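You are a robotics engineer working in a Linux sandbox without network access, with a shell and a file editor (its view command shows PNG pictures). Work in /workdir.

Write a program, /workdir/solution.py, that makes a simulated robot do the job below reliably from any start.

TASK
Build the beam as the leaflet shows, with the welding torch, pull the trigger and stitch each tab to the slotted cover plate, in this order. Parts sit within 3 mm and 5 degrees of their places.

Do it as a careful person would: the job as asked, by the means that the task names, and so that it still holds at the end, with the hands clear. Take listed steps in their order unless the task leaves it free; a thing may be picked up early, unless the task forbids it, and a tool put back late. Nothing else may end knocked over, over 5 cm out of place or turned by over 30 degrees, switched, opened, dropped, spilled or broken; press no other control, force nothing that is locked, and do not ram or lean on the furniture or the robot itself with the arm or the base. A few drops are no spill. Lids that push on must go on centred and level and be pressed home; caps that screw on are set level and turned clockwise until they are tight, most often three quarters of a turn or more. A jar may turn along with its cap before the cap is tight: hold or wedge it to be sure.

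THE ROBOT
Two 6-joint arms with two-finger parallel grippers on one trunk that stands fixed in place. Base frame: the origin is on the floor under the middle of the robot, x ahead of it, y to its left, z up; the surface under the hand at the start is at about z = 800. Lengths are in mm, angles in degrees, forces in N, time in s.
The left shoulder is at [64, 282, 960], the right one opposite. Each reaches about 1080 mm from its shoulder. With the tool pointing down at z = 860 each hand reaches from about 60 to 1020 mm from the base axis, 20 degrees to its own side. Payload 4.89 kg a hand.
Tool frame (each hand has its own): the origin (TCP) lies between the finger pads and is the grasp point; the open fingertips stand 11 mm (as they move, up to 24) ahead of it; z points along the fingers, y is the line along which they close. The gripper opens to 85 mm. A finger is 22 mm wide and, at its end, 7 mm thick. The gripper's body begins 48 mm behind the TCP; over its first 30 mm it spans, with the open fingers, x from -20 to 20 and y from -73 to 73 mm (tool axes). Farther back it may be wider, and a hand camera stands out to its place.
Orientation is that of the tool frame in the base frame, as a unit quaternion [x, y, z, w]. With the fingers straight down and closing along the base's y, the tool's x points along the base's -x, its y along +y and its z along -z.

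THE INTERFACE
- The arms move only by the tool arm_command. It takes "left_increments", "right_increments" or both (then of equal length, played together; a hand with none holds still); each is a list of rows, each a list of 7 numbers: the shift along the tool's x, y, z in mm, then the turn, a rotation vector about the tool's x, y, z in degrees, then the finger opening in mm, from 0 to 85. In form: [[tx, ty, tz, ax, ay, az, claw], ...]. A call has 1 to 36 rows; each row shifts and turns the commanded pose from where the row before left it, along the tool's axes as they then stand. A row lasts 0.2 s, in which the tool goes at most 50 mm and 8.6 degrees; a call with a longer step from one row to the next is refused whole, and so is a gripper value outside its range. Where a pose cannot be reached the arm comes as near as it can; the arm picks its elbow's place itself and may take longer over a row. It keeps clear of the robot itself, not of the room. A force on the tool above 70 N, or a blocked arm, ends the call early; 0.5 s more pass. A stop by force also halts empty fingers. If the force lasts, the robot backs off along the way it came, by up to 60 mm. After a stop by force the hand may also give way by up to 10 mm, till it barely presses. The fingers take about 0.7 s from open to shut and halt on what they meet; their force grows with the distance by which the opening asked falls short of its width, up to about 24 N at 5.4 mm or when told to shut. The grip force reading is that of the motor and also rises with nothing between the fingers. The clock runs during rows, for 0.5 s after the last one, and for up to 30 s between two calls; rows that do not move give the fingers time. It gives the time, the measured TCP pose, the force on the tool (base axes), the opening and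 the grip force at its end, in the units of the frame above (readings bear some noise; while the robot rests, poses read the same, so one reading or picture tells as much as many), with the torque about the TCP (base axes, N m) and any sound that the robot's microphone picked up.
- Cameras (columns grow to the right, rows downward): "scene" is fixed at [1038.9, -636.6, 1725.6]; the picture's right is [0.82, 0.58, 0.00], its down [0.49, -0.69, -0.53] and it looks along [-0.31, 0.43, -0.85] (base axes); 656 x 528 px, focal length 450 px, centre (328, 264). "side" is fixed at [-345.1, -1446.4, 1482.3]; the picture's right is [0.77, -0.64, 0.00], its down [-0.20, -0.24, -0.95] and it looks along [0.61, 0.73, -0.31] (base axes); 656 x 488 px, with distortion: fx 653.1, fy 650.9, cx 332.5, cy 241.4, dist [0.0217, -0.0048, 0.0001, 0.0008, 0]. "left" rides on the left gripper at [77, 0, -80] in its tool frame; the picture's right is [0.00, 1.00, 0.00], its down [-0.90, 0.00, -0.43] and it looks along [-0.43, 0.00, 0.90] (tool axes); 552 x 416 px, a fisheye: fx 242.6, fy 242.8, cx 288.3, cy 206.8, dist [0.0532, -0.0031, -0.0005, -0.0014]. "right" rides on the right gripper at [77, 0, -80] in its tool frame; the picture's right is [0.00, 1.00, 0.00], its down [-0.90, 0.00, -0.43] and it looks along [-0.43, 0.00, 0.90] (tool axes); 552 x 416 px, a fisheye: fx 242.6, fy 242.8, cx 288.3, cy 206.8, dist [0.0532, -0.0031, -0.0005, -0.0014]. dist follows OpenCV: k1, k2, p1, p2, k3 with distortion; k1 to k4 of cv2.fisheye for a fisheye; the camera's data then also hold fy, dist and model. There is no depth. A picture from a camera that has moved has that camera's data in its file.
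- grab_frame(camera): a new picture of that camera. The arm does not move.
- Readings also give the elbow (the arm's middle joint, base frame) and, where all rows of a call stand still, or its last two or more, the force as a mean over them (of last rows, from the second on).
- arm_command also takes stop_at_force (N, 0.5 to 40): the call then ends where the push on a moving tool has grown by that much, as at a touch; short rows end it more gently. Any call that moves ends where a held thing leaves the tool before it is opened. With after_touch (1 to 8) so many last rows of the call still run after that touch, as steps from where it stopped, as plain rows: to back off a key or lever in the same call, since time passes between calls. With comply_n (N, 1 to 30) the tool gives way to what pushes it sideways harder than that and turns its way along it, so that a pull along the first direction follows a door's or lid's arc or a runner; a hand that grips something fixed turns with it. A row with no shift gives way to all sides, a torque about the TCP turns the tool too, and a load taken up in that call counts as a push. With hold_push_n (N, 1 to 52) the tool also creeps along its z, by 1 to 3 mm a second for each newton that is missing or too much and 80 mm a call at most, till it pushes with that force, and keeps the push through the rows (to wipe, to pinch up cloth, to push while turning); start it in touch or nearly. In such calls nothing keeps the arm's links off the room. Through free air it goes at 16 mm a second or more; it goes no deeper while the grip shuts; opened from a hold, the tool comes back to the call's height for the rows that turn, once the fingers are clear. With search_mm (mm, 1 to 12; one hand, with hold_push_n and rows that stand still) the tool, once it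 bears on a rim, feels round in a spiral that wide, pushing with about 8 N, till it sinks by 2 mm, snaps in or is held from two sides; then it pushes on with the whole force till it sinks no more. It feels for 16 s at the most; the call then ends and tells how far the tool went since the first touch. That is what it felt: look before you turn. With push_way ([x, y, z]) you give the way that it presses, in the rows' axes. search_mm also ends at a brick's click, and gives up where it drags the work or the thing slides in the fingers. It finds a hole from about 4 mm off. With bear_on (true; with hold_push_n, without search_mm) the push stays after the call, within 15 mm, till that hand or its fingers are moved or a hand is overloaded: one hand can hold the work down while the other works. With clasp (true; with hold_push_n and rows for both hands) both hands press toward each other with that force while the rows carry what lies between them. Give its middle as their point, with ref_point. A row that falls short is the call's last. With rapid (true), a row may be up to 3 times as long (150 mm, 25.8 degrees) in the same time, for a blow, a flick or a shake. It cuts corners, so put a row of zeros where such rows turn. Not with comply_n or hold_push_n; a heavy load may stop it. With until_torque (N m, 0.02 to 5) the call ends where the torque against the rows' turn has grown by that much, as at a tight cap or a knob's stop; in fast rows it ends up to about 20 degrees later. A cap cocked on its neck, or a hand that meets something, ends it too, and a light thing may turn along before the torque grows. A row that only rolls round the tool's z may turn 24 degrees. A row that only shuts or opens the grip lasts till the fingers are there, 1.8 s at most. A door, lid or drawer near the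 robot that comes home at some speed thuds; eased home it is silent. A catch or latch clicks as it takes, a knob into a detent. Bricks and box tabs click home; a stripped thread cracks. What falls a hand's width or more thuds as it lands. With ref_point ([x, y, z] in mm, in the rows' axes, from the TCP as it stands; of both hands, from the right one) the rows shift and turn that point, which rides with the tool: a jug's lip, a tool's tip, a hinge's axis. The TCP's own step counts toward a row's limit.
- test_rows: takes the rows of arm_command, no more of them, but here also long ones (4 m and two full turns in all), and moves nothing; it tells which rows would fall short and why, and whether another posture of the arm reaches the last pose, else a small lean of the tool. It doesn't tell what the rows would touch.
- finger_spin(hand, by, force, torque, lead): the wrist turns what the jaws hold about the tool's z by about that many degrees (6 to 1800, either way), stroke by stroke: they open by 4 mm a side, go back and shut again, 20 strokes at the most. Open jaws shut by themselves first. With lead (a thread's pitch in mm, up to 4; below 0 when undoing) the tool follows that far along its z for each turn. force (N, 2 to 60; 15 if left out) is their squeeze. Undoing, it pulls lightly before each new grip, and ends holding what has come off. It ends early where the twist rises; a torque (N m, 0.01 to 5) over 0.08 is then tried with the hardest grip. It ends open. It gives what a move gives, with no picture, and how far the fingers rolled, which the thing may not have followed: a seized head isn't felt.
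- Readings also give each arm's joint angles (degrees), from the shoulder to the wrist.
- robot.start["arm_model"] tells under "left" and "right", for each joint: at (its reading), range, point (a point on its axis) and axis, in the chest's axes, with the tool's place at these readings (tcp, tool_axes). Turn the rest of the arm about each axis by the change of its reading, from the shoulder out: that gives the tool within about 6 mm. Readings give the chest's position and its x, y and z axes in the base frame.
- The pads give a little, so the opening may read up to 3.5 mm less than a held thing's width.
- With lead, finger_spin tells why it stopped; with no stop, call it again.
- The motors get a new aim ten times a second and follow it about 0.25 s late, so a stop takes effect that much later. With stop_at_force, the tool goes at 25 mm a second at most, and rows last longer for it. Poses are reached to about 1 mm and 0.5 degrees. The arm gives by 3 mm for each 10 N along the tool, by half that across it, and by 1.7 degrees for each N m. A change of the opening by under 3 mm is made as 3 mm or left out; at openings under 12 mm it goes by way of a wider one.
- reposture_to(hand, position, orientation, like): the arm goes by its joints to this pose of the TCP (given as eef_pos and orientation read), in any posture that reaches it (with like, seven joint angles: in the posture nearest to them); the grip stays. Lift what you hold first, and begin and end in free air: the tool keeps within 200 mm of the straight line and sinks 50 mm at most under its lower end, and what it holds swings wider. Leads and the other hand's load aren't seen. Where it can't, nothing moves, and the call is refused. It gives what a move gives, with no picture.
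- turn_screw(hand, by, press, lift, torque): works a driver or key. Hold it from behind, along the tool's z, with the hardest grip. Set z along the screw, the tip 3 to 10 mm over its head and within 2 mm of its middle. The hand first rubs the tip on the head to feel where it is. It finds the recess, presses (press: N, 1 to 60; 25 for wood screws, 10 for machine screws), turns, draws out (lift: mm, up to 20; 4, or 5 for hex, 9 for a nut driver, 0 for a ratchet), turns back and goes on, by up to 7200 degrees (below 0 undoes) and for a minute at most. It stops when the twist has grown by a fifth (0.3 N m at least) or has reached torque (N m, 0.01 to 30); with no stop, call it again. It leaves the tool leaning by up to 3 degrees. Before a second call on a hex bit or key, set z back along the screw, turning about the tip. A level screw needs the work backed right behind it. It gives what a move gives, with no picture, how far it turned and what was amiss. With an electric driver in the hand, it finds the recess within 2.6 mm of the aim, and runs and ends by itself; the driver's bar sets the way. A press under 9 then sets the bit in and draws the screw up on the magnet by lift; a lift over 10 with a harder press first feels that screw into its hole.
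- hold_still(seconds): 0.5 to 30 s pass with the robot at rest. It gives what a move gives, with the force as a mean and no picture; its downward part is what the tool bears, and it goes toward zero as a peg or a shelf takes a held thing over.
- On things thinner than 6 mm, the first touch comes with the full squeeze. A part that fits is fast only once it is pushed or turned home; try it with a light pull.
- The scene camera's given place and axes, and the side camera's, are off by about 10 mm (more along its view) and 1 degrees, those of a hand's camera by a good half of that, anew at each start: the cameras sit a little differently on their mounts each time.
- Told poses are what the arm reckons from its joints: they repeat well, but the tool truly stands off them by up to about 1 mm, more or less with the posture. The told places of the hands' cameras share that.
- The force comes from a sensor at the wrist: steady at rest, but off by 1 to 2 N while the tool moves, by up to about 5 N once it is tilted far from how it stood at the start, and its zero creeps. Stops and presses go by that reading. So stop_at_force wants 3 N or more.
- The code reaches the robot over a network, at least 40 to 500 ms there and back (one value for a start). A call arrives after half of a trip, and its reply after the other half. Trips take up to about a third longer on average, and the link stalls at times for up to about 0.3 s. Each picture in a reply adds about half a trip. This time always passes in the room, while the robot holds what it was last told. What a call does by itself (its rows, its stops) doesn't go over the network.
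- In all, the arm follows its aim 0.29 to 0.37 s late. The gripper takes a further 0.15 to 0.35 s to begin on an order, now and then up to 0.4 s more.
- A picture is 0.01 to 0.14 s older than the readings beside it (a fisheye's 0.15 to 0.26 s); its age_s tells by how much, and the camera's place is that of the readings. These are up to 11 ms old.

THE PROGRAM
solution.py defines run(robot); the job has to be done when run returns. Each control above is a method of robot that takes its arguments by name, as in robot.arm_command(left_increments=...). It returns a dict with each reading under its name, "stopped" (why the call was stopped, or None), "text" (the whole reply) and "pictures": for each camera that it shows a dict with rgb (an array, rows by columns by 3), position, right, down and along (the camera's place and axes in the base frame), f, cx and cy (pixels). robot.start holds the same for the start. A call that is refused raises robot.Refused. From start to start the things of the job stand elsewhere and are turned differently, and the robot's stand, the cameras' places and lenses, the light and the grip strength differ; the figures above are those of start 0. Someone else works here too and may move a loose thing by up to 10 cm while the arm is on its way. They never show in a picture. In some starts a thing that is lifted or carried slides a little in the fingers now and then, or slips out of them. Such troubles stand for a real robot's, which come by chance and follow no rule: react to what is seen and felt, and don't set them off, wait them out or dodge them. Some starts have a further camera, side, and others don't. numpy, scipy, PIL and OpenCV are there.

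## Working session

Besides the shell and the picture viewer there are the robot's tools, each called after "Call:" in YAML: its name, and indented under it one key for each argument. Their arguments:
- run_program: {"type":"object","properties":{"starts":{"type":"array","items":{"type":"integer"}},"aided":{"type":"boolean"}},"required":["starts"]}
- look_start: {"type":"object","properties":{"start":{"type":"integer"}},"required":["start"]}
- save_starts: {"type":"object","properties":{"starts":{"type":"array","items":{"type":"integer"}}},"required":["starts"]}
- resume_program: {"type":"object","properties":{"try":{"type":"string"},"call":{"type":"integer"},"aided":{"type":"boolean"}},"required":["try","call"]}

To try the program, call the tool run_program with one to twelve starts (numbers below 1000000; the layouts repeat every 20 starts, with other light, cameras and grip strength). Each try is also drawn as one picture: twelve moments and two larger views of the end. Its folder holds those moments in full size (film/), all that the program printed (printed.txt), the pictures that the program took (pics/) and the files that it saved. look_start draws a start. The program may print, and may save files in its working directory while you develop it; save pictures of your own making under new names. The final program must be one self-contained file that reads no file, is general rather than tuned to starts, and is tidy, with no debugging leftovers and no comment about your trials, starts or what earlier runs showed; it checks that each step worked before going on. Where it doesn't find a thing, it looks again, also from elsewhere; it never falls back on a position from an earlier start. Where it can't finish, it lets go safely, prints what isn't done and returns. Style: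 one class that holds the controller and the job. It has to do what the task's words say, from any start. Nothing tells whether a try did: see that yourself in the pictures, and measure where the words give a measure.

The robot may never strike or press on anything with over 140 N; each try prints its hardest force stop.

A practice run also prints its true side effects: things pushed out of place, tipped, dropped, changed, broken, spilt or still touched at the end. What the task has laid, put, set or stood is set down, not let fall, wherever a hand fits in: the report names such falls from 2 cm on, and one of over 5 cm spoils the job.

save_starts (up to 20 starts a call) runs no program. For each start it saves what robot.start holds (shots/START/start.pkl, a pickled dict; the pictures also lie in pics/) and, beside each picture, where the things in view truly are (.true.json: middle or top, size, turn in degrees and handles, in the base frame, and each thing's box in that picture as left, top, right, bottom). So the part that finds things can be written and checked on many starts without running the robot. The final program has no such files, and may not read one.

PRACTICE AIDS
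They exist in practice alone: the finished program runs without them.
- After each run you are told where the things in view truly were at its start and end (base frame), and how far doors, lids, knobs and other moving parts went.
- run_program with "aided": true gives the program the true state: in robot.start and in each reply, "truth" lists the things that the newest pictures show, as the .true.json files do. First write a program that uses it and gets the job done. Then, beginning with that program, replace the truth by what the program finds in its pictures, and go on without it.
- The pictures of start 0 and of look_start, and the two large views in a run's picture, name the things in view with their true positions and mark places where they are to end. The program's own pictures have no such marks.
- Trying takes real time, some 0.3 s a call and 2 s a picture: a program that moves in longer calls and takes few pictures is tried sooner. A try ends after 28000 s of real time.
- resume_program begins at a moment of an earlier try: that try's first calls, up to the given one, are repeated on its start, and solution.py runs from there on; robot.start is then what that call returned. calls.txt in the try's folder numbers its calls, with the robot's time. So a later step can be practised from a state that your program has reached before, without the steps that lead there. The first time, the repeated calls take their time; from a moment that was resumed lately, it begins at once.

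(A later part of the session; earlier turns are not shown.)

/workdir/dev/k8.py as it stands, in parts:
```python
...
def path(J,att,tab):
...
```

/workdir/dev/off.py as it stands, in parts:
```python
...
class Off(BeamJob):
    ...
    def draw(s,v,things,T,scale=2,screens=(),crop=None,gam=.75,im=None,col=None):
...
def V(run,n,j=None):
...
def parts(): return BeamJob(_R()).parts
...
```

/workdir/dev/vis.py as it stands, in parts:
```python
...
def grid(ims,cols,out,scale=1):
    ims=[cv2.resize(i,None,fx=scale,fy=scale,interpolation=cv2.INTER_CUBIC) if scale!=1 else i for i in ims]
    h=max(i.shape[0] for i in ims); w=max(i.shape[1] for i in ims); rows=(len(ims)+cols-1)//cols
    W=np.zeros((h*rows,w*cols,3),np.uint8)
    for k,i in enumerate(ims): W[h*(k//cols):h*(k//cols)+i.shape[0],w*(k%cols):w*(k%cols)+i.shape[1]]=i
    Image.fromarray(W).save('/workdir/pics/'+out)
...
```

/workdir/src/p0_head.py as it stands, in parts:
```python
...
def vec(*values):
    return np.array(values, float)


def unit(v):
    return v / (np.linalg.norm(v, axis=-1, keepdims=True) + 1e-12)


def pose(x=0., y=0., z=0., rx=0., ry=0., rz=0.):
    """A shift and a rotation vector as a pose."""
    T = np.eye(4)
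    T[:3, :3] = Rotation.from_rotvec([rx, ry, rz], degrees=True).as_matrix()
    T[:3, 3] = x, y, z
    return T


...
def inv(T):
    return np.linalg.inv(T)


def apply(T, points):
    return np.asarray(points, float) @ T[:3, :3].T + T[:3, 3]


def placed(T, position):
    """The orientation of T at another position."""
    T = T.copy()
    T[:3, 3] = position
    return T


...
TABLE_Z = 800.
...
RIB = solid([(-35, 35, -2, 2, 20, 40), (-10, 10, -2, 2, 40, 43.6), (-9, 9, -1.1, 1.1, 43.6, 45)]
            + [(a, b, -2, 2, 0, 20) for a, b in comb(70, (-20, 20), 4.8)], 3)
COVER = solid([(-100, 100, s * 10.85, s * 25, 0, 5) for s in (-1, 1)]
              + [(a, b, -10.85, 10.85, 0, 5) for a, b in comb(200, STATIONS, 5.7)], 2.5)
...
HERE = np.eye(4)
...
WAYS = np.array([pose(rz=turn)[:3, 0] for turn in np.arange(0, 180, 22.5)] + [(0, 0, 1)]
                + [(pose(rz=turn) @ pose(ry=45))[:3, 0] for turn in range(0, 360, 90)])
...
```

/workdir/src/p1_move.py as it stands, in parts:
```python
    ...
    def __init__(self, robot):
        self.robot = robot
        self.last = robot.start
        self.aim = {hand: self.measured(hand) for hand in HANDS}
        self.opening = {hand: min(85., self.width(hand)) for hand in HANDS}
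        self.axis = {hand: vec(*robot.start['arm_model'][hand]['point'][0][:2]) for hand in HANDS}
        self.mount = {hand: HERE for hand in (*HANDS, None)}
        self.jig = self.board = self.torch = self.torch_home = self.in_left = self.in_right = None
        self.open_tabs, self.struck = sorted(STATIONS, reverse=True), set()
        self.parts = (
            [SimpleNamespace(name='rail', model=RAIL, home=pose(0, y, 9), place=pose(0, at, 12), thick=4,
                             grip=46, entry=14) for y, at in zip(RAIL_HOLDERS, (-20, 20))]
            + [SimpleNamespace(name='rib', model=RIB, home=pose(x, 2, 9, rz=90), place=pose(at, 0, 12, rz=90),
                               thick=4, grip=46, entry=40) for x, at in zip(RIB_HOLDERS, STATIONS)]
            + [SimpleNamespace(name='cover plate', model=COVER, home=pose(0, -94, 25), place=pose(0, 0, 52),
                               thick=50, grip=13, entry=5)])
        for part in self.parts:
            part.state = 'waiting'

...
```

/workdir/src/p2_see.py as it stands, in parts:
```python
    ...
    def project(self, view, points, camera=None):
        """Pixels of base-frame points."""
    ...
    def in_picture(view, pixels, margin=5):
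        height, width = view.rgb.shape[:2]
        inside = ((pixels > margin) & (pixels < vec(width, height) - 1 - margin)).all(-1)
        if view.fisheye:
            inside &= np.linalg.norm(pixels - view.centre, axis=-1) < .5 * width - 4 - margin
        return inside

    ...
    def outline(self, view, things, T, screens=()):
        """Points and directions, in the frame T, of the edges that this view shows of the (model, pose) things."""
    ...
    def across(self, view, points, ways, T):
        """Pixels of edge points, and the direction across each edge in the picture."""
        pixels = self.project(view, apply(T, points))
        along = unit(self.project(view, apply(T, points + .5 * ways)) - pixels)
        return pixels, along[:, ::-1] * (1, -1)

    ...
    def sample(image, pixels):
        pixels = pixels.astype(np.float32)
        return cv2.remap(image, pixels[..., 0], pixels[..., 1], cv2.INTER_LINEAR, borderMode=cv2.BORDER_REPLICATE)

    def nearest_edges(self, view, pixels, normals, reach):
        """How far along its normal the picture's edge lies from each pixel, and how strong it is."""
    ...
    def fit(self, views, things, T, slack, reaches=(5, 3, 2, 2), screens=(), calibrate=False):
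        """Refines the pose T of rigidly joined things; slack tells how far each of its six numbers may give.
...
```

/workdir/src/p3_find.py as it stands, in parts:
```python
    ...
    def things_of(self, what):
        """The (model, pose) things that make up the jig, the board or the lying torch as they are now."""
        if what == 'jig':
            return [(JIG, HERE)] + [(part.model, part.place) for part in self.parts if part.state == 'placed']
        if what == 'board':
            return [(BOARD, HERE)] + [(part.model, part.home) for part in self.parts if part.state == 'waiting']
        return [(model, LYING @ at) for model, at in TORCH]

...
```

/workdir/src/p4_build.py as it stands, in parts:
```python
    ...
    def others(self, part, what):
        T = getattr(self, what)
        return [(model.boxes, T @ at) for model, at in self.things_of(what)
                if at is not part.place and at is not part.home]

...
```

```bash
cd /workdir; cat src/p5_torch.py src/p6_weld.py src/p7_job.py src/p9_run.py
```

```text
    # ------------------------------------------------------------------ handling the torch

    @staticmethod
    def torch_at(point, position, yaw, pitch, roll=0.):
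        """The torch with this point of it at position, turned left from the base's y, nose down and trigger down."""
        T = pose(rz=90 + yaw) @ pose(ry=pitch) @ pose(rx=-roll)
        return placed(T, position - T[:3, :3] @ point[:3, 3])

    def watch(self, views, T, pivot, changes, blur):
        """The held torch's pose, which may have moved by such changes about the pivot on it since it was at T."""
        things = [(model, inv(pivot) @ at) for model, at in TORCH]
        G = self.lock_on(views, things, T @ pivot, changes, blur, (4, 4, 4, 4, 4, 4))
        G, share = self.fit(views, things, G, (8, 8, 8, 8, 8, 8), (3, 2, 2))
        self.note('watch', parts_of(inv(T @ pivot) @ G), share)
        if share < .6:
            raise Trouble('the torch is not where the hands should have it')
        return G @ inv(pivot)

    def watch_carried(self, views, T):
        return self.watch(views, T, CARRY_GRIP, spread(x=(6, 6), z=(16, 4), ry=(18, 2), rz=(12, 1)), 2)

    def see_nozzle(self):
        """Measures the nozzle in a new view of the left camera, and returns that view."""
        view = self.picture('left')
        nozzle = [(NOZZLE, inv(NECK) @ TIP)]
        for held, changes in ((self.in_left, spread(x=(4, 4), z=(12, 3), ry=(10, 1.25), rz=(7, 1))),
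                              (inv(NECK_GRIP), spread(x=(8, 4), z=(9, 3), ry=(20, 1.25), rz=(8, 1))),
                              (self.in_left, spread(x=(8, 4), z=(36, 4), ry=(16, 2), rz=(7, 1)))):
            found = self.lock_on([view], nozzle, view.tool @ held @ NECK, changes, 1.2, (4, 2, 4, 0, 4, 4))
            found, share = self.fit([view], nozzle, found, (20, 4, 20, 0, 20, 20), (3, 2, 2, 2))
            self.note('wire', parts_of(inv(view.tool @ inv(NECK_GRIP) @ NECK) @ found), share, 'elev', np.degrees(np.arcsin(-found[2, 0])), self.last['left_force'], self.last['right_force'], self.last['left_torque'][2], self.width('left'), self.width('right'))
            if share > .72:
                self.in_left = inv(view.tool) @ found @ inv(NECK)
                view.screens.append((NOZZLE_SCREEN, found @ inv(NECK) @ TIP))
                return view
        raise Trouble('the nozzle is not where the hands should have it')

    def watch_hanging(self):
        views = [self.see_nozzle(), self.picture('right')]
        views[0].screens.pop()
        T = self.watch(views, views[0].tool @ self.in_left, NECK, spread(rx=(24, 1), ry=(3, 1), rz=(2, .5)), 2.5)
        self.in_left = inv(views[0].tool) @ T
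        return T

    def carry(self, T, goal, hands, **options):
        """Takes the torch from the pose T to goal with these hands. Returns goal."""
        change = goal @ inv(T)
        stopped = self.move({hand: change @ self.aim[hand] for hand in hands}, about=apply(T, TIP[:3, 3]),
                            **{'step': 10, 'turn': 3, **options})
        if min(self.width(hand) for hand in hands) < 10:
            raise Trouble('the torch slipped out of a hand')
        if stopped and 'stop_at_force' not in options:
            raise Trouble(f'the torch could not be carried: {stopped}')
        return goal

    def take_torch(self):
        """Picks the torch up by its handle with the right hand. Returns its pose."""
        self.find('right', 'torch')
        for _ in range(6):
            goal = self.torch @ LYING @ CARRY_GRIP
            if not self.refresh(self.look_from('right', goal @ pose(z=-90), 65), 'torch'):
                self.find('right', 'torch')
                continue
            goal = self.torch @ LYING @ CARRY_GRIP
            self.go('right', goal @ pose(z=-35), step=20, rest=1)
            self.settle('right', goal @ pose(z=-35))
            if not self.go('right', self.shifted('right', goal), step=10, stop_at_force=8):
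                if self.grip('right', 0) > 28:
                    if self.torch_home is None:
                        self.torch_home = self.torch @ LYING
                    self.in_right = inv(self.aim['right']) @ self.torch @ LYING
                    self.rise('right', goal[2, 3] + 20, step=4)
                    if self.width('right') > 28:
                        self.rise('right', goal[2, 3] + 90, step=7)
                    if self.width('right') > 28:
                        return self.aim['right'] @ self.in_right
            self.note('torch missed', self.width('right'), self.last['stopped'])
            self.grip('right', 65)
            self.rise('right', CARRY_Z)
        raise Trouble('the torch could not be picked up')

    def hand_over(self, T):
        """Takes the torch's neck in the left hand too, and lowers its handle to where it can hang."""
        for along in range(-170, 90, 10):
            stage = self.torch_at(HERE, apply(self.jig, vec(along, -135, 115)), 12, -3)
            hanging = self.torch_at(NECK, [*apply(stage, NECK[:3, 3])[:2], 935], 12, -17)
            if self.overreach('left', hanging @ NECK_GRIP) < -8:
                break
        T = self.carry(T, stage, ['right'], rest=3)
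        views = [self.picture('right')]
        T = self.watch_carried(views, T)
        self.go('left', self.reachable('left', pose(z=60) @ T @ NECK_GRIP @ pose(20, 70, -70)), 55, step=45)
        for offset in (pose(20, 70, -70), pose(0, 0, -60)):
            views.append(self.look_from('left', T @ NECK_GRIP @ offset))
            T = self.watch_carried(views, T)
        self.go('left', self.shifted('left', T @ NECK_GRIP), step=12, rest=1, stop_at_force=8)
        if not 10 < self.grip('left', 0) < 20:
            raise Trouble('the neck of the torch was missed')
        self.in_left = inv(NECK_GRIP)
        self.carry(T, hanging, HANDS, rest=2)

    def regrip(self, grip):
        """Moves the right hand to this grip while the torch hangs from the left one. Returns the torch's pose."""
        self.grip('right', 85)
        T = self.watch_hanging()
        here = inv(T) @ self.measured('right')
        self.go('right', T @ placed(grip, (here[0, 3], grip[1, 3], max(here[2, 3], grip[2, 3]))), step=10, turn=5)
        self.go('right', T @ grip, step=10, turn=5, rest=2)
        T = self.watch_hanging()
        self.settle('right', T @ grip)
        self.in_right = inv(grip)
        if self.grip('right', 0) < 28:
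            raise Trouble('the handle of the torch was missed')
        self.note('regrip', self.width('right'), self.last['right_finger_force'], self.last['right_force'])
        return T

    def hand_back(self):
        """Takes the hanging torch's weight in the right hand and frees the left one. Returns the torch's pose."""
        if self.width('left') < 10:
            raise Trouble('the torch slipped out of the left hand')
        T = self.regrip(CARRY_GRIP)
        T = self.carry(T, self.torch_at(NECK, apply(T, NECK[:3, 3]), heading(T) - 90, -3), HANDS, rest=2)
        self.grip('left', 55)
        self.go('left', self.aim['left'] @ pose(z=apply(self.in_left, NECK[:3, 3])[2] - 65), step=15)
        views = [self.look_from('left', self.aim['left'] @ pose(20, 70, -10)), self.picture('right')]
        self.park('left')
        return self.watch_carried(views, T)

    def lay_down(self, T):
        """Sets the torch down where it lay, and takes the right hand away."""
        self.set_down('right', self.torch_home @ inv(T) @ self.aim['right'])
        self.torch = self.torch_home @ inv(LYING)

    def torch_is_back(self):
        """Whether the torch is seen lying where it was taken from."""
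        self.find('right', 'torch')
        off = parts_of(inv(self.torch_home) @ self.torch @ LYING)
        self.note('back', off)
        return np.linalg.norm(off[:3]) < 20 and abs(off[5]) < 6

    # ------------------------------------------------------------------ welding

    def tip(self):
        """Where the wire's tip is, in the jig's frame."""
        return apply(inv(self.jig) @ self.measured('left') @ self.in_left, TIP[:3, 3])

    def guide(self, points):
        """Leads the wire's tip with both hands through these points of the jig's frame, a row for each."""
        shifts = (np.array(points, float) - self.tip()) @ self.jig[:3, :3].T
        stopped = self.send({hand: [pose(*shift) @ self.aim[hand] for shift in shifts] for hand in HANDS})
        if stopped:
            raise Trouble(f'the torch could not be guided: {stopped}')

    def tip_to(self, *point):
        count = int(np.linalg.norm(point - self.tip()) / 8) + 1
        self.guide([*np.linspace(self.tip(), point, count + 1)[1:], point, point, point])

    def see_work(self):
        """Measures the nozzle and the cover plate in one view, and returns that view."""
        view = self.see_nozzle()
        T, share = self.track(view, [(COVER, self.parts[-1].place)], self.jig, 0, self.beads())
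        self.note('work', parts_of(inv(self.jig) @ T)[[0, 1, 5]], share)
        if share < .55:
            raise Trouble('the beam is not where it was')
        self.jig = T
        self.note('tip', self.tip())
        slide = parts_of(inv(NECK) @ NECK_GRIP @ self.in_left @ NECK)
        if abs(slide[2]) > 14 or abs(slide[4]) > 18:
            raise Trouble('the neck of the torch slides in the fingers')
        if self.width('right') < 37:
            raise Trouble('the trigger is no longer pulled')
        return view

    def beads(self):
        return [(BEAD, self.jig @ pose(x)) for x in self.struck]

    def hover(self, x):
        """Brings the wire over the near end of the tab at x, steep enough to touch first. Returns the last view."""
        spot = vec(x, STRIKE, COVER_TOP + 10)
        for _ in range(5):
            self.tip_to(*spot)
            view = self.see_work()
            T = view.tool @ self.in_left
            wire = T @ TIP
            lack = WIRE_SLOPE + np.degrees(np.arcsin(wire[2, 0]))
            if lack > 3:
                self.note('steepen', lack)
                turned = pose(0, 0, 0, *lack * unit(np.cross(vec(0, 0, 1), wire[:3, 0])))
                self.carry(T, pose(*wire[:3, 3]) @ turned @ pose(*-wire[:3, 3]) @ T, HANDS, turn=1.5)
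            elif np.linalg.norm(spot - self.tip()) < 2.5:
                return view
        raise Trouble('the wire does not stay over its tab')

    def gap_shades(self, view, x):
        """The darkest shade across the tab at x, for each millimetre of its length, as a share of the plate's."""
        across, along = np.meshgrid(np.arange(-12, 12.1, .5), np.arange(-8, 8.1))
        points = apply(self.jig, np.stack([x + across, along, np.full(along.shape, COVER_TOP)], -1))
        shade = self.sample(view.rgb, self.project(view, points)).mean(2)
        seam = shade[:, np.abs(across[0]) <= 3] / np.median(shade[np.abs(across) >= 8])
        self.note('covered', x, x in self.struck, np.sort(seam.min(1))[[0, 2, 8, -1]], np.sort(seam.max(1))[[0, 2, 8, -1]])
        return np.where(seam.max(1) > .8, seam.min(1), 0)

    def stitch(self, x):
        """Strikes the arc with a touch and draws the wire along over the tab at x, till a bead hides its dark gap."""
        start, end, up = vec(x, STRIKE, COVER_TOP), vec(x, FINISH, COVER_TOP), vec(0, 0, 1)
        depths = [1.5, 1.5, 3., 3.]
        shades = self.gap_shades(self.hover(x), x)
        open_gap = self.struck.setdefault(x, np.median(shades))
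        while np.sum(shades < open_gap + .17) > 2:
            if not depths:
                raise Trouble('the torch lays no bead')
            depth = depths.pop(0)
            seam = np.linspace(start, end, 26) + (3.5 - depth) * up
            self.guide([start + 6 * up, start + 3 * up, start, start - depth * up, start - depth * up, *seam[1:],
                        seam[-1], end + 8 * up, end + 16 * up])
            self.last = self.robot.hold_still(seconds=3)
            shades = self.gap_shades(self.hover(x), x)
        self.open_tabs.remove(x)

    def stitch_tabs(self):
        """Pulls the trigger, stands the torch up over the beam, stitches the open tabs and lets it hang again."""
        T = self.regrip(TRIGGER_GRIP)
        untwisted = self.aim['left'] @ inv(NECK_GRIP)
        T = self.carry(T, pose(*apply(T, NECK[:3, 3]) - apply(untwisted, NECK[:3, 3])) @ untwisted, ['right'])
        held, path = inv(self.aim['left']) @ T, [T]
        first, hanging = apply(T, TIP[:3, 3]), vec(heading(T) - 90, -np.degrees(np.arcsin(T[2, 0])), 0)
        try:
            for stage in (.25, .5, .75, 1):
                tip = first + stage * (apply(self.jig, vec(75, 0, COVER_TOP + 38)) - first)
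                goal = self.torch_at(TIP, tip, *(hanging + stage * (WELDING - hanging)))
                path.append(self.carry(path[-1], goal, HANDS, rest=3))
                view = self.see_nozzle()
                if stage == .5 and not self.refresh(view, 'jig', self.beads()):
                    if not self.spot(view, 'jig'):
                        raise Trouble('the beam was not found')
            self.see_work()
            for x in list(self.open_tabs):
                self.tip_to(x, STRIKE, COVER_TOP + 20)
                self.stitch(x)
        finally:
            self.swing_back(held, path[:-1])

    def swing_back(self, held, path):
        """Takes the torch, held so in the left hand, back along this path to where it hangs."""
        if self.width('left') < 10:
            raise Trouble('the torch slipped out of the left hand')
        if self.width('right') < 28:
            self.grip('right', 85)
            self.go('right', self.aim['right'] @ pose(z=-70), step=15)
        T = self.aim['left'] @ held
        for goal in [pose(z=20) @ T, *path[::-1]]:
            T = self.carry(T, goal, HANDS)

    def weld(self):
        """Stitches the tabs and puts the torch back; after a mishap the torch is set down and taken anew."""
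        self.park('left')
        for _ in range(5):
            try:
                T = self.take_torch()
                if self.open_tabs:
                    self.hand_over(T)
                    try:
                        self.stitch_tabs()
                    except Trouble as trouble:
                        print(f'Stitching was broken off: {trouble}.')
                    T = self.hand_back()
                self.lay_down(T)
            except Trouble as trouble:
                print(f'The torch is set down: {trouble}.')
                self.let_go()
            if not self.open_tabs and self.torch_is_back():
                self.torch_home = None
                return
        raise Trouble('the torch could not be worked')

    # ------------------------------------------------------------------ the job

    def set_down(self, hand, goal):
        """Takes the hand over the goal, lowers it till what it holds bears on something, and lets go."""
        self.rise(hand, goal[2, 3] + 90, step=10)
        self.go(hand, placed(goal, [*goal[:2, 3], self.aim[hand][2, 3]]), step=10, turn=3)
        self.go(hand, pose(z=55) @ goal, step=10, rest=3)
        self.go(hand, pose(z=-6) @ goal, step=4, stop_at_force=8)
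        self.note('set down', parts_of(inv(goal) @ self.measured(hand)), self.last[hand + '_force'])
        self.grip(hand, min(85, self.width(hand) + 30))
        self.go(hand, self.aim[hand] @ pose(z=-50), step=10)

    def let_go(self):
        """Sets down whatever is still held, a part in its holder and the torch on the table, and parks the hands."""
        holders = [hand for hand in HANDS if self.opening[hand] == 0 and self.width(hand) > 2]
        for hand in HANDS:
            if hand not in holders[:1]:
                self.grip(hand, 85 if hand == 'right' else 55)
                if self.aim[hand][2, 3] < 1050:
                    self.go(hand, self.aim[hand] @ pose(z=-60), step=15)
                self.park(hand)
        for hand in holders[:1]:
            goals = [self.over(self.board @ part.home, part.grip) for part in self.parts if part.state == 'held']
            if not goals and hand == 'right':
                goals = [self.torch_home @ inv(self.in_right)]
            goals = goals or [pose(-y / 8, y) @ self.torch_home @ NECK_GRIP for y in range(0, 400, 20)]
            goal = min(goals, key=lambda goal: max(0, self.overreach(hand, pose(z=100) @ goal)))
            self.set_down(hand, self.reachable(hand, goal))
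            self.park(hand)

    def work(self):
        """Does the job, or else lets go safely and prints what is not done."""
        try:
            self.build()
            self.weld()
            self.park('right')
            print('The beam is built, each tab is stitched and the torch is back in its place.')
        except (Trouble, self.robot.Refused) as trouble:
            undone = [f'a {part.name} is not in the beam' for part in self.parts if part.state != 'placed']
            undone += [f'{len(self.open_tabs)} tabs are not stitched'] * bool(self.open_tabs)
            undone += ['the torch may not be back in its place'] * (self.torch_home is not None)
            print(f'Stopped because {trouble}. Not done: {"; ".join(undone)}.')
            try:
                self.let_go()
            except (Trouble, self.robot.Refused) as trouble:
                print(f'The hands could not be cleared: {trouble}.')


def run(robot):
    BeamJob(robot).work()
```

```bash
cd /workdir; cat dev/mk.sh dev/dbg.py dev/full.py dev/d1.py dev/t35.py dev/off.py; ls runs | tail -20
```

```text
#!/bin/bash
cd /workdir; cat src/p[0-8]*.py dev/dbg.py dev/$1.py > solution.py; python -m py_compile solution.py


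import pickle, traceback
np.set_printoptions(suppress=True, precision=2, linewidth=200)
class Dbg(BeamJob):
    count = 0; log = None
    def __init__(s, robot):
        if 'arm_model' not in robot.start: robot.start['arm_model'] = pickle.load(open('/workdir/shots/0/start.pkl', 'rb'))['arm_model']
        BeamJob.__init__(s, robot)
    def note(s, *a):
        a = [round(float(x), 2) if isinstance(x, (float, np.floating)) else x for x in a]
        with open('log.txt', 'a') as f: print(f"{s.last['time_s']:.0f}s", *a, file=f)
    def picture(s, hand):
        reply = s.robot.grab_frame(camera=hand); raw = reply['pictures'][hand]; s.truth = {t['name']: t for t in reply.get('truth') or []}
        v = s.view_of(raw, hand); s.count += 1
        d = dict(pic=raw, last={k: x for k, x in s.last.items() if k != 'pictures'}, hand=hand, mount=dict(s.mount), jig=s.jig, board=s.board, truth=s.truth, more=dict(torch=s.torch, T=getattr(s, 'T', None), in_left=s.in_left), states=[p.state for p in s.parts], by=[f.name for f in traceback.extract_stack()][-5:-1])
        pickle.dump(d, open(f'v{s.count:03d}.pkl', 'wb')); s.note('pic', s.count, hand, *d['by'][1:])
        return v
    def move(s, goals, *a, **k):
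        st = BeamJob.move(s, goals, *a, **k)
        heard = [l for l in s.last['text'].split('\n') if l.startswith('heard') or 'reach' in l or 'leant' in l]
        if (st and 'on the row' not in st) or heard: s.note('MOVE', st, heard, [f.name for f in traceback.extract_stack()][-5:-1])
        return st
    def watch(s, views, T, *a):
        T = BeamJob.watch(s, views, T, *a); s.T = T; s.check(T); return T
    def check(s, T):
        a, b, n = T[:3, :3].T
        o = ['   ypr', vec(heading(T) - 90, -np.degrees(np.arcsin(a[2])), np.degrees(np.arctan2(-b[2], n[2]))), 'H', T[:3, 3], 'tip', apply(T, TIP[:3, 3])]
        if getattr(s, 'checking', 0) and 'truth' in s.last:
            tr = {t['name']: t for c in ('scene', 'left') for t in s.robot.grab_frame(camera=c)['truth']}
            for name, p in (('torch trigger', (44.5, 22.7 - tr.get('torch trigger', {}).get('now', 0), 0)), ('gas nozzle', apply(TIP, (-31.5, 0, 0)))):
                if name in tr: o += [name[-7:], (vec(*tr[name]['centre']) - apply(T, p)) @ T[:3, :3], tr[name].get('now', '')]
        s.note(*o)
    def restore(s, path):
        d = pickle.load(open(path, 'rb'))
        for p, st in zip(s.parts, d.pop('states')): p.state = st
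        d.pop('count', 0); s.__dict__.update(d)
    def keep(s, name):
        s.note('KEEP', name); pickle.dump({k: v for k, v in s.__dict__.items() if k not in ('robot', 'last', 'parts', 'truth')} | {'states': [p.state for p in s.parts]}, open(name + '.pkl', 'wb'))
    def survey(s):
        s.park('right'); s.rise('left', 1000)
        for x in (-50, 50): s.look_at('left', apply(s.jig, vec(x, 0, 57)), 130, 0, 0, 85)
        a = s.aim['left']
        s.go('left', placed(pose(rz=25) @ pose(ry=-75) @ DOWN, s.jig[:3, 3] + (-60, 400, 260)), step=30, rest=2); s.picture('left')
        s.go('left', a, step=30)
    def see_work(s):
        v = BeamJob.see_work(s); s.note('  lag', *[(s.aim[h] - s.measured(h))[:3, 3] for h in HANDS])
        if 'torch trigger' in s.truth or 'welding torch' in s.truth: s.note('  truth', *[(k, s.truth[k]['centre']) for k in ('welding torch', 'gas nozzle') if k in s.truth], 'noz err', vec(*s.truth['gas nozzle']['centre']) - apply(v.tool @ s.in_left @ TIP, (-31.5, 0, 0)) if 'gas nozzle' in s.truth else '')
        return v
    def see_nozzle(s):
        v = BeamJob.see_nozzle(s)
        if getattr(s, 'both', 0) and s.width('right') < 60:
            r = s.picture('right'); w = SimpleNamespace(**vars(v)); w.screens = v.screens[:-1]
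            things = [(m, inv(NECK) @ at) for m, at in TORCH[::2]]; G0 = v.tool @ s.in_left @ NECK
            G = s.ranked([r], things, G0, spread(rx=(30, 1), ry=(2, 1), rz=(1, .5)), 2.5)[0]
            G, sh = s.fit([w, r], things, G, (8,) * 6, (5, 4, 3, 2, 2)); T = G @ inv(NECK); s.in_left = inv(v.tool) @ T
            a, b, n = T[:3, :3].T
            s.note('   BOTH ypr', vec(heading(T) - 90, -np.degrees(np.arcsin(a[2])), np.degrees(np.arctan2(-b[2], n[2]))), sh, 'in right', parts_of(TRIGGER_GRIP @ inv(r.tool) @ T))
        return v
def run(robot):
    j = Dbg(robot)
    j.work()
    j.keep('end')
    if j.jig is not None and not any(j.opening[h] == 0 for h in HANDS):
        j.survey()
def run(robot):
    j = Dbg(robot)
    rng = np.random.default_rng(int(robot.start['left_eef_pos'][0] * 10 + robot.start['pictures']['scene']['rgb'][:9, :9].sum()))
    j.park('left'); j.calibrate('right'); j.park('right'); j.calibrate('left'); j.find('left', 'board')
    order = [rng.integers(2), 2 + rng.integers(2), 4 + rng.integers(2), 6]
    for k in order:
        part = j.parts[k]
        try:
            T = j.locate('left', part)
            if T is None or j.pick('left', part, T) is None: continue
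        except Trouble as t:
            print(t); continue
        a = j.aim['left']; h = rng.uniform(0, 35)
        j.go('left', pose(*rng.uniform(-3, 3, 2), -h) @ a, step=20)
        way = unit((j.jig @ part.place - a)[:3, 3] * (1, 1, 0)) * rng.choice([0, 0, 10, 25])
        j.go('left', pose(*way) @ j.aim['left'], part.thick + 8, step=6, rest=5)
        part.state = 'lost'
        j.go('left', j.aim['left'], 85); j.rise('left', 960)
        c = vec(*(j.board @ part.home)[:2, 3], 820)
        for yaw in (0, -60, -120): j.look_at('left', c, 230, yaw, 0, 85)
        j.note('DROP', k, j.count - 2, h, way)
from off import *
import os
ims=[]
for d in sorted(glob.glob(f'/workdir/runs/{sys.argv[1]}*')):
    name=os.path.basename(d)
    for l in open(d+'/log.txt'):
        if 'DROP' not in l: continue
        k,n=map(int,l.split()[2:4])
        if len(sys.argv)>2 and f'{name[-2:]}:{k}' not in sys.argv[2:]: continue
        views=[V(name,n+i)[1] for i in range(3)]; j,_=V(name,n); part=j.parts[k]
        for p in j.parts:
            if p.state=='lost' and p is not part: p.state='waiting'
        tr=pickle.load(open(d+f'/v{n:03d}.pkl','rb'))['truth']
        c=(j.board@part.home)[:3,3]; t=time.time()
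        known=j.others(part,'board')+j.others(part,'jig')
        cand=list(j.loose_poses(views,part,c)); t1=time.time()
        fits=[(*j.fit(views,[(part.model,HERE)],T,(5,5,5,8,4,4),(6,4,3,2,2),known),s) for s,T in cand]
        fits=sorted([f for f in fits if not j.is_another(part,f[0])],key=lambda f:-f[1])
        mid=lambda T: apply(T,(0,0,part.model.boxes[:,2].max()/2))
        T=fits[0][0]; far=[f for f in fits if np.abs(apply(f[0],part.model.points).mean(0)-apply(T,part.model.points).mean(0)).max()>6]
        print(name,k,'best',round(fits[0][1],2),'score rank',sum(f[2]>fits[0][2] for f in fits),mid(T),'up',T[2,:3],'next',round(far[0][1],2),f'{t1-t:.0f}s {time.time()-t1:.0f}s',flush=True)
        ims.append(cv2.resize(j.draw(views[0],[(part.model,HERE)],T,2,known,crop='auto'),(330,200)))
grid(ims,4,'a.png')
import sys, glob, pickle, itertools, time
sys.path.insert(0,'/workdir/dev')
from PIL import Image
from vis import grid, load
_src=''.join(open(f).read() for f in sorted(glob.glob('/workdir/src/p*.py')))
exec(_src)
np.set_printoptions(suppress=True,precision=2,linewidth=200)
class Off(BeamJob):
    def __init__(s):
        s.mount={h:np.eye(4) for h in HANDS}; s.mount[None]=np.eye(4)
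    def measured(s,h):
        T=np.eye(4); T[:3,:3]=Rotation.from_quat(s.last[h+'_orientation']).as_matrix(); T[:3,3]=s.last[h+'_eef_pos']; return T
    def width(s,h): return s.last[h+'_grip_width']
    def old(s,run,name,hand):
        d=load(run,name); s.last=d['last']; v=s.view_of(d['pic'],hand); v.raw=d['pic']['rgb']; v.truth=d['reply'].get('truth'); return v
    def draw(s,v,things,T,scale=2,screens=(),crop=None,gam=.75,im=None,col=None):
        if im is None: im=cv2.resize((255*np.clip(v.rgb*.85,0,1)**gam).astype(np.uint8),None,fx=scale,fy=scale,interpolation=cv2.INTER_CUBIC)
        p,w=s.outline(v,things,T,screens)
        if len(p):
            q,n=s.across(v,p,w,T); o,g=s.nearest_edges(v,q,n,2)
            for a,oo,gg in zip(q,o,g):
                cv2.circle(im,tuple(np.round((a+.5)*scale-.5).astype(int)),1,col or ((0,255,0) if abs(oo)<1 and gg>.037 else (255,0,0)),-1)
        if crop=='auto':
            lo=np.maximum(q.min(0)-15,0)*scale; hi=(q.max(0)+15)*scale; im=im[int(lo[1]):int(hi[1]),int(lo[0]):int(hi[0])]
        elif crop: im=im[crop[1]*scale:crop[3]*scale,crop[0]*scale:crop[2]*scale]
        return im
def gridof(*axes): return list(itertools.product(*axes))
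I4=np.eye(4)
def V(run,n,j=None):
    d=pickle.load(open(glob.glob(f'/workdir/runs/{run}*')[0]+f'/v{n:03d}.pkl','rb'))
    j=j or Off()
    j.last=d['last']; j.mount=dict(d['mount']); j.jig=d['jig']; j.board=d['board']
    j.parts=parts()
    for p,st in zip(j.parts,d['states']): p.state=st
    for k,x in d.get('more',{}).items(): setattr(j,k,x)
    j.note=lambda *a: print(*a)
    v=j.view_of(d['pic'],d['hand']); v.raw=d['pic']['rgb']; v.by=d['by']
    return j,v
class _R:
    def __init__(s): s.start=pickle.load(open('/workdir/shots/0/start.pkl','rb'))
def parts(): return BeamJob(_R()).parts
from vis import ruled
def rect(j,v,T,ur,vr,s=5,z=0,step=10,gam=.7):
    U,W=np.meshgrid(np.arange(ur[0],ur[1],1/s),np.arange(vr[0],vr[1],1/s))
    q=j.project(v,apply(T,np.stack([U,W,0*U+z],-1))).astype(np.float32)
    im=(255*np.clip(cv2.remap(v.rgb,q[...,0],q[...,1],cv2.INTER_CUBIC)*.85,0,1)**gam).astype(np.uint8)
    im=ruled(im,ur,vr,s,step)
    return im
058_start12
058_start25
058_start9
059_start12
060_start12
061_start12
062_start12
063_start2
064_start31
064_start32
064_start33
064_start34
064_start35
064_start36
064_start37
064_start38
065_start40
065_start41
065_start42
065_start44
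```

```bash
cd /workdir; sed -i 's/sorted(STATIONS, reverse=True), set()/sorted(STATIONS, reverse=True), {}/' src/p1_move.py; grep -n "struck" src/*.py; cat dev/vis.py | head -40; cd dev; cat > t36.py <<'E'
from off import *
import os
ims=[]
for d in sorted(glob.glob(f'/workdir/runs/{sys.argv[1]}*')):
    name=os.path.basename(d)
    for l in open(d+'/log.txt'):
        if 'DROP' not in l: continue
        k,n=map(int,l.split()[2:4])
        j,v=V(name,n+1)
        ims.append(cv2.resize(v.raw,(414,312)))
grid(ims,4,'a.png')
E
python t36.py 065
```

```text
src/p1_move.py:11:        self.open_tabs, self.struck = sorted(STATIONS, reverse=True), {}
src/p6_weld.py:36:        return [(BEAD, self.jig @ pose(x)) for x in self.struck]
src/p6_weld.py:61:        self.note('covered', x, x in self.struck, np.sort(seam.min(1))[[0, 2, 8, -1]], np.sort(seam.max(1))[[0, 2, 8, -1]])
src/p6_weld.py:69:        open_gap = self.struck.setdefault(x, np.median(shades))
import numpy as np, cv2, pickle, json
from PIL import Image
def load(run,name):
    return pickle.load(open(f'/workdir/runs/{run}/snap_{name}.pkl','rb'))
def loadpic(path):
    d=json.load(open(path+'.json')); d={k:(np.array(v) if isinstance(v,list) else v) for k,v in d.items()}
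    d['rgb']=np.array(Image.open(path+'.png').convert('RGB')); return d
def proj(p,P):
    P=np.asarray(P,float); d=P-np.asarray(p['position'])
    x,y,z=d@np.asarray(p['right']),d@np.asarray(p['down']),d@np.asarray(p['along'])
    fy=p.get('fy',p['f'])
    if p.get('model')=='fisheye':
        r=np.hypot(x,y); th=np.arctan2(r,z); k=p['dist']; t2=th*th
        td=th*(1+t2*(k[0]+t2*(k[1]+t2*(k[2]+t2*k[3])))); s=td/np.maximum(r,1e-9)
        return np.stack([p['cx']+p['f']*x*s,p['cy']+fy*y*s],-1)
    x,y=x/z,y/z
    if 'dist' in p:
        k=p['dist']; r2=x*x+y*y; s=1+r2*(k[0]+r2*(k[1]+r2*k[4]))
        x,y=x*s+2*k[2]*x*y+k[3]*(r2+2*x*x),y*s+k[2]*(r2+2*y*y)+2*k[3]*x*y
    return np.stack([p['cx']+p['f']*x,p['cy']+fy*y],-1)
def ortho(p,o,u,v,ur,vr,s=4):
    U,V=np.meshgrid(np.arange(ur[0],ur[1],1/s),np.arange(vr[0],vr[1],1/s))
    P=np.asarray(o,float)+U[...,None]*np.asarray(u,float)+V[...,None]*np.asarray(v,float)
    q=proj(p,P).astype(np.float32)
    return cv2.remap(p['rgb'],q[...,0],q[...,1],cv2.INTER_CUBIC)
def grid(ims,cols,out,scale=1):
    ims=[cv2.resize(i,None,fx=scale,fy=scale,interpolation=cv2.INTER_CUBIC) if scale!=1 else i for i in ims]
    h=max(i.shape[0] for i in ims); w=max(i.shape[1] for i in ims); rows=(len(ims)+cols-1)//cols
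    W=np.zeros((h*rows,w*cols,3),np.uint8)
    for k,i in enumerate(ims): W[h*(k//cols):h*(k//cols)+i.shape[0],w*(k%cols):w*(k%cols)+i.shape[1]]=i
    Image.fromarray(W).save('/workdir/pics/'+out)
def ruled(im,ur,vr,s,step=10):
    im=im.copy()
    for u in np.arange(np.ceil(ur[0]/step)*step,ur[1],step):
        x=int(round((u-ur[0])*s)); cv2.line(im,(x,0),(x,8),(255,255,0),1); cv2.putText(im,str(int(u)),(x-10,20),0,0.35,(255,255,0),1)
    for v in np.arange(np.ceil(vr[0]/step)*step,vr[1],step):
        y=int(round((v-vr[0])*s)); cv2.line(im,(0,y),(8,y),(255,255,0),1); cv2.putText(im,str(int(v)),(10,y+4),0,0.35,(255,255,0),1)
    return im
def ro(p,o,u,v,ur,vr,s=4,step=10,gain=1):
    im=ortho(p,o,u,v,ur,vr,s)
```

View /workdir/pics/a.png

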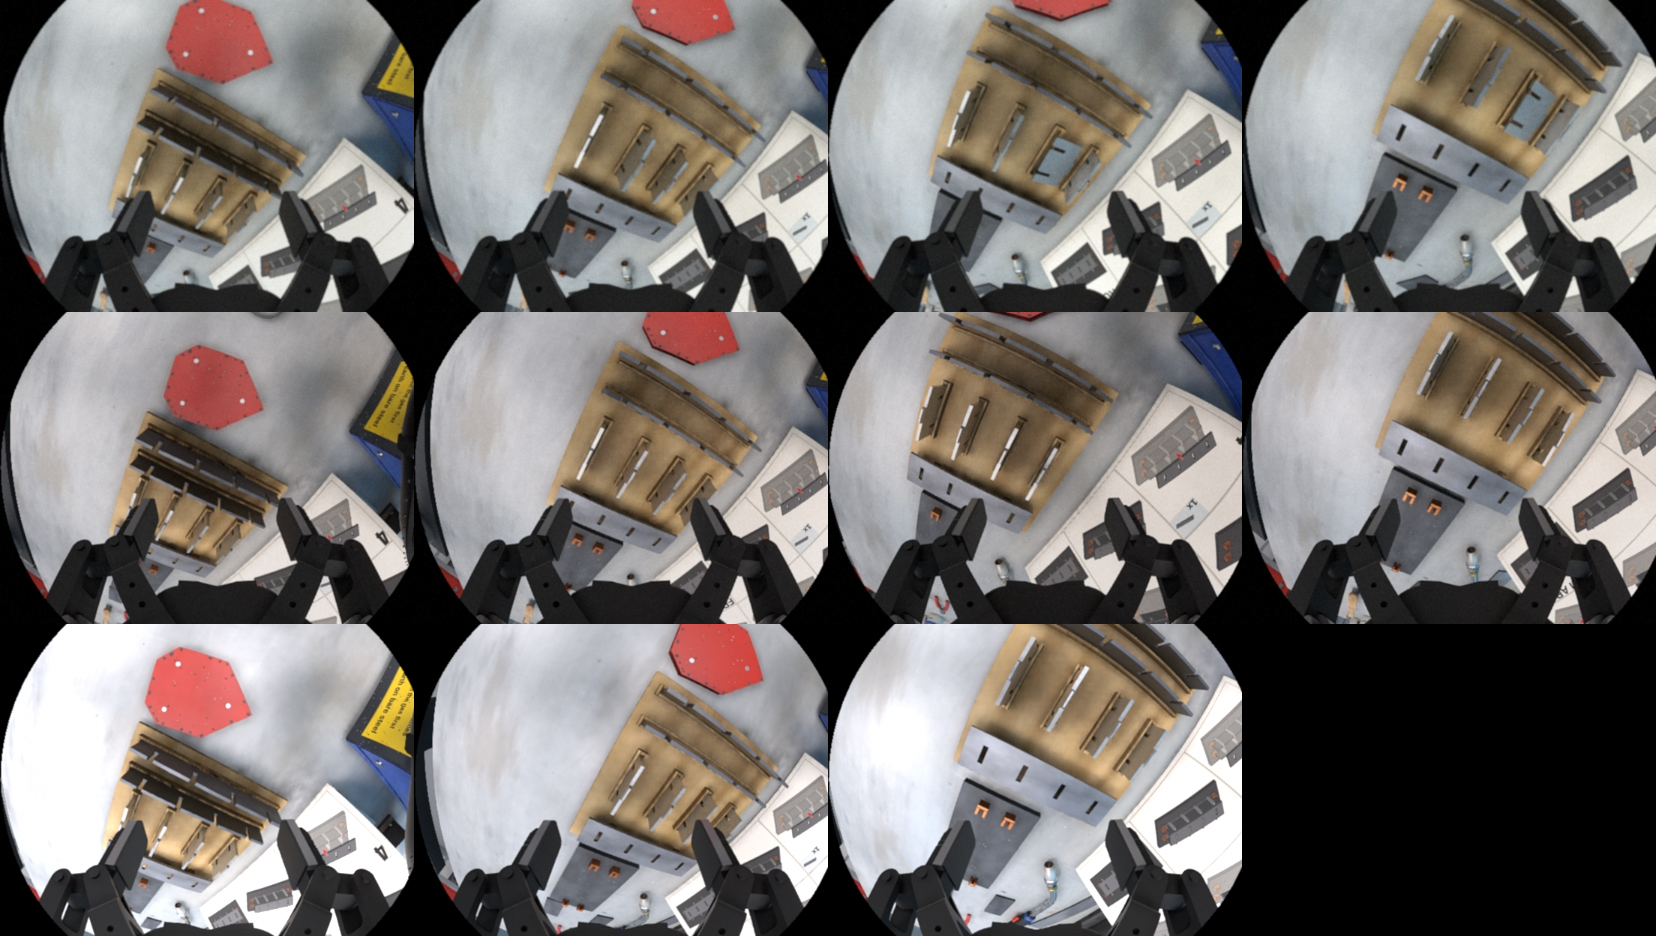

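```bash
cd /workdir; cat > src/p35_search.py <<'E'

    def unexplained(self, view, part):
        """A mask of the view that leaves out the edges of all that is known to be there."""
        mask = np.ones(view.rgb.shape[:2], np.float32)
        for what in ('board', 'jig'):
            T = getattr(self, what)
            points, ways = self.outline(view, self.things_of(what), T)
            ends = np.stack([self.project(view, apply(T, points + k * ways)) for k in (-3, 3)], 1)
            cv2.polylines(mask, np.round(ends).astype(np.int32), False, .3, 3)
        return mask

    def edge_volume(self, views, grid):
        """For each of the directions WAYS and each point of the grid, how well the views show a new edge there."""
        volume = np.zeros((len(WAYS), *grid.shape[:3]), np.float32)
        for view in views:
            pixels = self.project(view, grid).astype(np.float32)
            soft, flat = cv2.GaussianBlur(view.rgb, (0, 0), 1), pixels.reshape(-1, grid.shape[2], 2)
            gx, gy = (self.sample(cv2.Sobel(soft, -1, *d), flat).reshape(grid.shape) for d in ((1, 0), (0, 1)))
            steps = np.stack(np.gradient(pixels, axis=(2, 1, 0)), -1)
            weight = self.in_picture(view, pixels) * self.sample(self.unexplained(view, None), flat).reshape(grid.shape[:3])
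            for edges, way in zip(volume, WAYS.astype(np.float32)):
                x, y = np.split(unit(steps @ way), 2, axis=-1)
                crossing = np.linalg.norm(gx * y - gy * x, axis=-1) - np.linalg.norm(gx * x + gy * y, axis=-1)
                edges += np.tanh(np.maximum(crossing, 0) / .25) * weight
        return volume

    def loose_poses(self, views, part, centre):
        """Likely poses of a part that lies or leans near centre, a few for each tilt about its length."""
        cell, rim = 2.5, 44
        ticks, heights = cell * np.arange(-76, 77), TABLE_Z + cell * np.arange(32)
        grid = np.stack(np.meshgrid(heights, centre[1] + ticks, centre[0] + ticks, indexing='ij')[::-1], -1)
        volume, model = self.edge_volume(views, grid), part.model
        for tilt in (-25, -10, 0, 10, 25) if model is COVER else np.arange(-105, 106, 15):
            found = []
            for yaw in np.arange(0, 180, 5 if model is RIB else 2):
                T = pose(rz=yaw) @ pose(rx=tilt)
                upper = np.flatnonzero(model.outward @ T[2, :3] > -.4)
                upper = upper[np.linspace(0, len(upper) - 1, 60).astype(int)]
                points = apply(T, model.points[upper])
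                corner = vec(*points[:, :2].mean(0), apply(T, model.points)[:, 2].min())
                ways = np.abs(model.ways[upper] @ T[:3, :3].T @ WAYS.T).argmax(1)
                size, levels = len(ticks) - 2 * rim, len(heights) - 20
                score = sum(volume[way, z:z + levels, rim + y:rim + y + size, rim + x:rim + x + size]
                            for way, (x, y, z) in zip(ways, np.round((points - corner) / cell).astype(int)))
                for _ in range(3):
                    z, y, x = np.unravel_index(score.argmax(), score.shape)
                    found.append((score[z, y, x], placed(T, grid[z, rim + y, rim + x] - corner)))
                    score[:, max(0, y - 4):y + 5, max(0, x - 4):x + 5] = 0
            yield from [(s, T) for s, T in sorted(found, key=lambda f: -f[0]) if self.has_room(part, T, 4)][:3]

    def has_room(self, part, T, margin):
        """Whether a part at T would keep out of the table, the board, the jig and the other parts."""
        points = apply(T, part.model.points)
        if points[:, 2].min() < TABLE_Z - margin:
            return False
        for what in ('board', 'jig'):
            things = self.things_of(what)
            box, near = things[0][0].boxes[0], apply(inv(getattr(self, what)), points)
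            if ((near[:, :2] > box[:2, 0] + 2).all(1) & (near < box[:, 1] - (2, 2, margin)).all(1)).any():
                return False
            if any(np.linalg.norm(near.mean(0) - apply(at, model.points).mean(0)) < 9 for model, at in things[1:]):
                return False
        return True
E
cd dev; cat > t35.py <<'E'
from off import *
import os
ims=[]
def evid(j,views,part,T,known):
    tot=[];new=[]
    for v in views:
        p,w=j.outline(v,[(part.model,HERE)],T,known)
        if not len(p): continue
        q,n=j.across(v,p,w,T); o,g=j.nearest_edges(v,q,n,2); ok=(np.abs(o)<1)&(g>.037)
        m=j.sample(j.unexplained(v,None),q[None])[0]>.7
        tot+=list(ok); new+=list(m)
    tot,new=np.array(tot),np.array(new)
    return vec(len(tot)/len(part.model.points)/len(views), new.mean(), (tot&new).sum()/(new.sum()+1))
for d in sorted(glob.glob(f'/workdir/runs/{sys.argv[1]}*')):
    name=os.path.basename(d)
    for l in open(d+'/log.txt'):
        if 'DROP' not in l: continue
        k,n=map(int,l.split()[2:4])
        if len(sys.argv)>2 and f'{name[-2:]}:{k}' not in sys.argv[2:]: continue
        views=[V(name,n+i)[1] for i in range(3)]; j,_=V(name,n); part=j.parts[k]
        for p in j.parts:
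            if p.state=='lost' and p is not part: p.state='waiting'
        c=(j.board@part.home)[:3,3]; t=time.time()
        known=j.others(part,'board')+j.others(part,'jig')
        cand=list(j.loose_poses(views,part,c)); t1=time.time()
        fits=[(*j.fit(views,[(part.model,HERE)],T,(5,5,5,8,4,4),(6,4,3,2,2),known),s) for s,T in cand]
        fits=sorted([f for f in fits if j.has_room(part,f[0],2)],key=lambda f:-f[1])
        print(name,k,f'{t1-t:.0f}s {time.time()-t1:.0f}s')
        shown=[]
        for T,sh,s in fits:
            if len(shown)<3 and all(np.abs(apply(T,part.model.points).mean(0)-apply(B,part.model.points).mean(0)).max()>3 for B in shown):
                shown.append(T); R=inv(j.board@part.home)@T
                print('   ',round(sh,2),'score',round(float(s)),'rank',sum(f[2]>s for f in fits),'mid',apply(R,(0,0,20))-(0,0,20),'up',R[:3,2],evid(j,views,part,T,known),flush=True)
        ims.append(cv2.resize(j.draw(views[0],[(part.model,HERE)],fits[0][0],2,known,crop='auto'),(330,200)))
grid(ims,4,'a.png')
E
timeout 570 python t35.py 065
```

```text
065_start41 0 14s 16s
    0.89 score 104 rank 0 mid [ 0.35 -1.21 -0.25] up [0.   0.01 1.  ] [0.53 0.81 0.9 ]
    0.77 score 77 rank 21 mid [  1.32  27.52 -18.83] up [-0.    1.    0.02] [0.33 0.46 0.83]
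    0.68 score 84 rank 9 mid [-18.47  -9.83   2.28] up [0.01 0.45 0.89] [0.69 0.93 0.7 ]
065_start41 3 8s 9s
    0.87 score 90 rank 1 mid [ 0.95 -2.56  4.35] up [ 0.13 -0.21  0.97] [0.56 0.84 0.87]
    0.62 score 76 rank 14 mid [ 0.63 -6.13  3.79] up [ 0.11 -0.04  0.99] [0.59 0.65 0.7 ]
    0.47 score 79 rank 9 mid [1.91 1.21 6.28] up [ 0.08 -0.36  0.93] [0.69 0.75 0.52]
065_start41 4 8s 9s
    0.8 score 127 rank 0 mid [ -4.76 -20.36 -10.95] up [ 0.04 -0.97 -0.25] [0.7  0.85 0.79]
    0.6 score 98 rank 8 mid [ -4.23 -19.79  -7.94] up [ 0.13 -0.99  0.09] [0.63 0.77 0.59]
    0.5 score 81 rank 26 mid [-4.36 -7.33 -4.59] up [0.08 0.87 0.49] [0.7  0.83 0.5 ]
065_start41 6 9s 6s
    0.81 score 142 rank 0 mid [-0.65 -4.83  0.26] up [-0.    0.01  1.  ] [0.67 0.93 0.8 ]
    0.59 score 95 rank 13 mid [49.45 -4.83  0.02] up [0.   0.01 1.  ] [0.63 0.95 0.58]
065_start42 1 11s 12s
    0.9 score 97 rank 1 mid [-1.96 -0.15  5.07] up [0.05 0.01 1.  ] [0.52 0.84 0.89]
    0.73 score 102 rank 0 mid [-1.84 -8.57  7.02] up [0.05 0.43 0.9 ] [0.65 0.91 0.75]
    0.7 score 84 rank 15 mid [47.92 -0.12  2.42] up [0.05 0.   1.  ] [0.49 0.86 0.7 ]
065_start42 3 9s 9s
    0.82 score 83 rank 1 mid [0.15 0.57 0.86] up [ 0.   -0.01  1.  ] [0.5  0.77 0.86]
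    0.57 score 74 rank 15 mid [-0.75 -4.08  1.42] up [0.01 0.23 0.97] [0.57 0.62 0.59]
    0.57 score 79 rank 8 mid [0.03 5.63 0.95] up [ 0.   -0.25  0.97] [0.68 0.61 0.56]
065_start42 5 9s 9s
    0.86 score 85 rank 5 mid [-1.98  2.81  5.55] up [0.13 0.18 0.97] [0.58 0.83 0.85]
    0.62 score 79 rank 13 mid [-2.3   6.43  4.75] up [0.11 0.02 0.99] [0.64 0.64 0.65]
    0.56 score 89 rank 3 mid [-45.55  65.79  13.77] up [ 0.5  -0.07  0.86] [0.65 0.96 0.55]
065_start42 6 8s 6s
    0.82 score 107 rank 7 mid [-0.15 -7.67  0.25] up [0.   0.01 1.  ] [0.66 0.84 0.79]
    0.49 score 97 rank 12 mid [  0.54 -10.83  -7.28] up [ 0.   -0.23  0.97] [0.7  0.83 0.58]
065_start44 1 11s 12s
    0.88 score 106 rank 0 mid [0.19 0.78 4.98] up [-0.04  0.01  1.  ] [0.52 0.84 0.9 ]
    0.72 score 98 rank 4 mid [ 0.01 -8.04  7.17] up [-0.04  0.45  0.89] [0.57 0.91 0.74]
    0.66 score 100 rank 1 mid [-0.68 -0.91  8.41] up [0.01 0.17 0.99] [0.58 0.73 0.71]
065_start44 2 9s 10s
    0.84 score 83 rank 5 mid [-1.01  0.5   0.64] up [ 0.01 -0.    1.  ] [0.5  0.78 0.88]
    0.55 score 74 rank 15 mid [-2.19 -4.7   0.71] up [0.01 0.24 0.97] [0.58 0.64 0.59]
    0.48 score 71 rank 19 mid [-16.34  -5.1   -0.65] up [-0.03  0.25  0.97] [0.57 0.71 0.46]
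065_start44 6 11s 9s
    0.8 score 86 rank 14 mid [-1.13  0.81  0.22] up [0. 0. 1.] [0.67 0.83 0.8 ]
```

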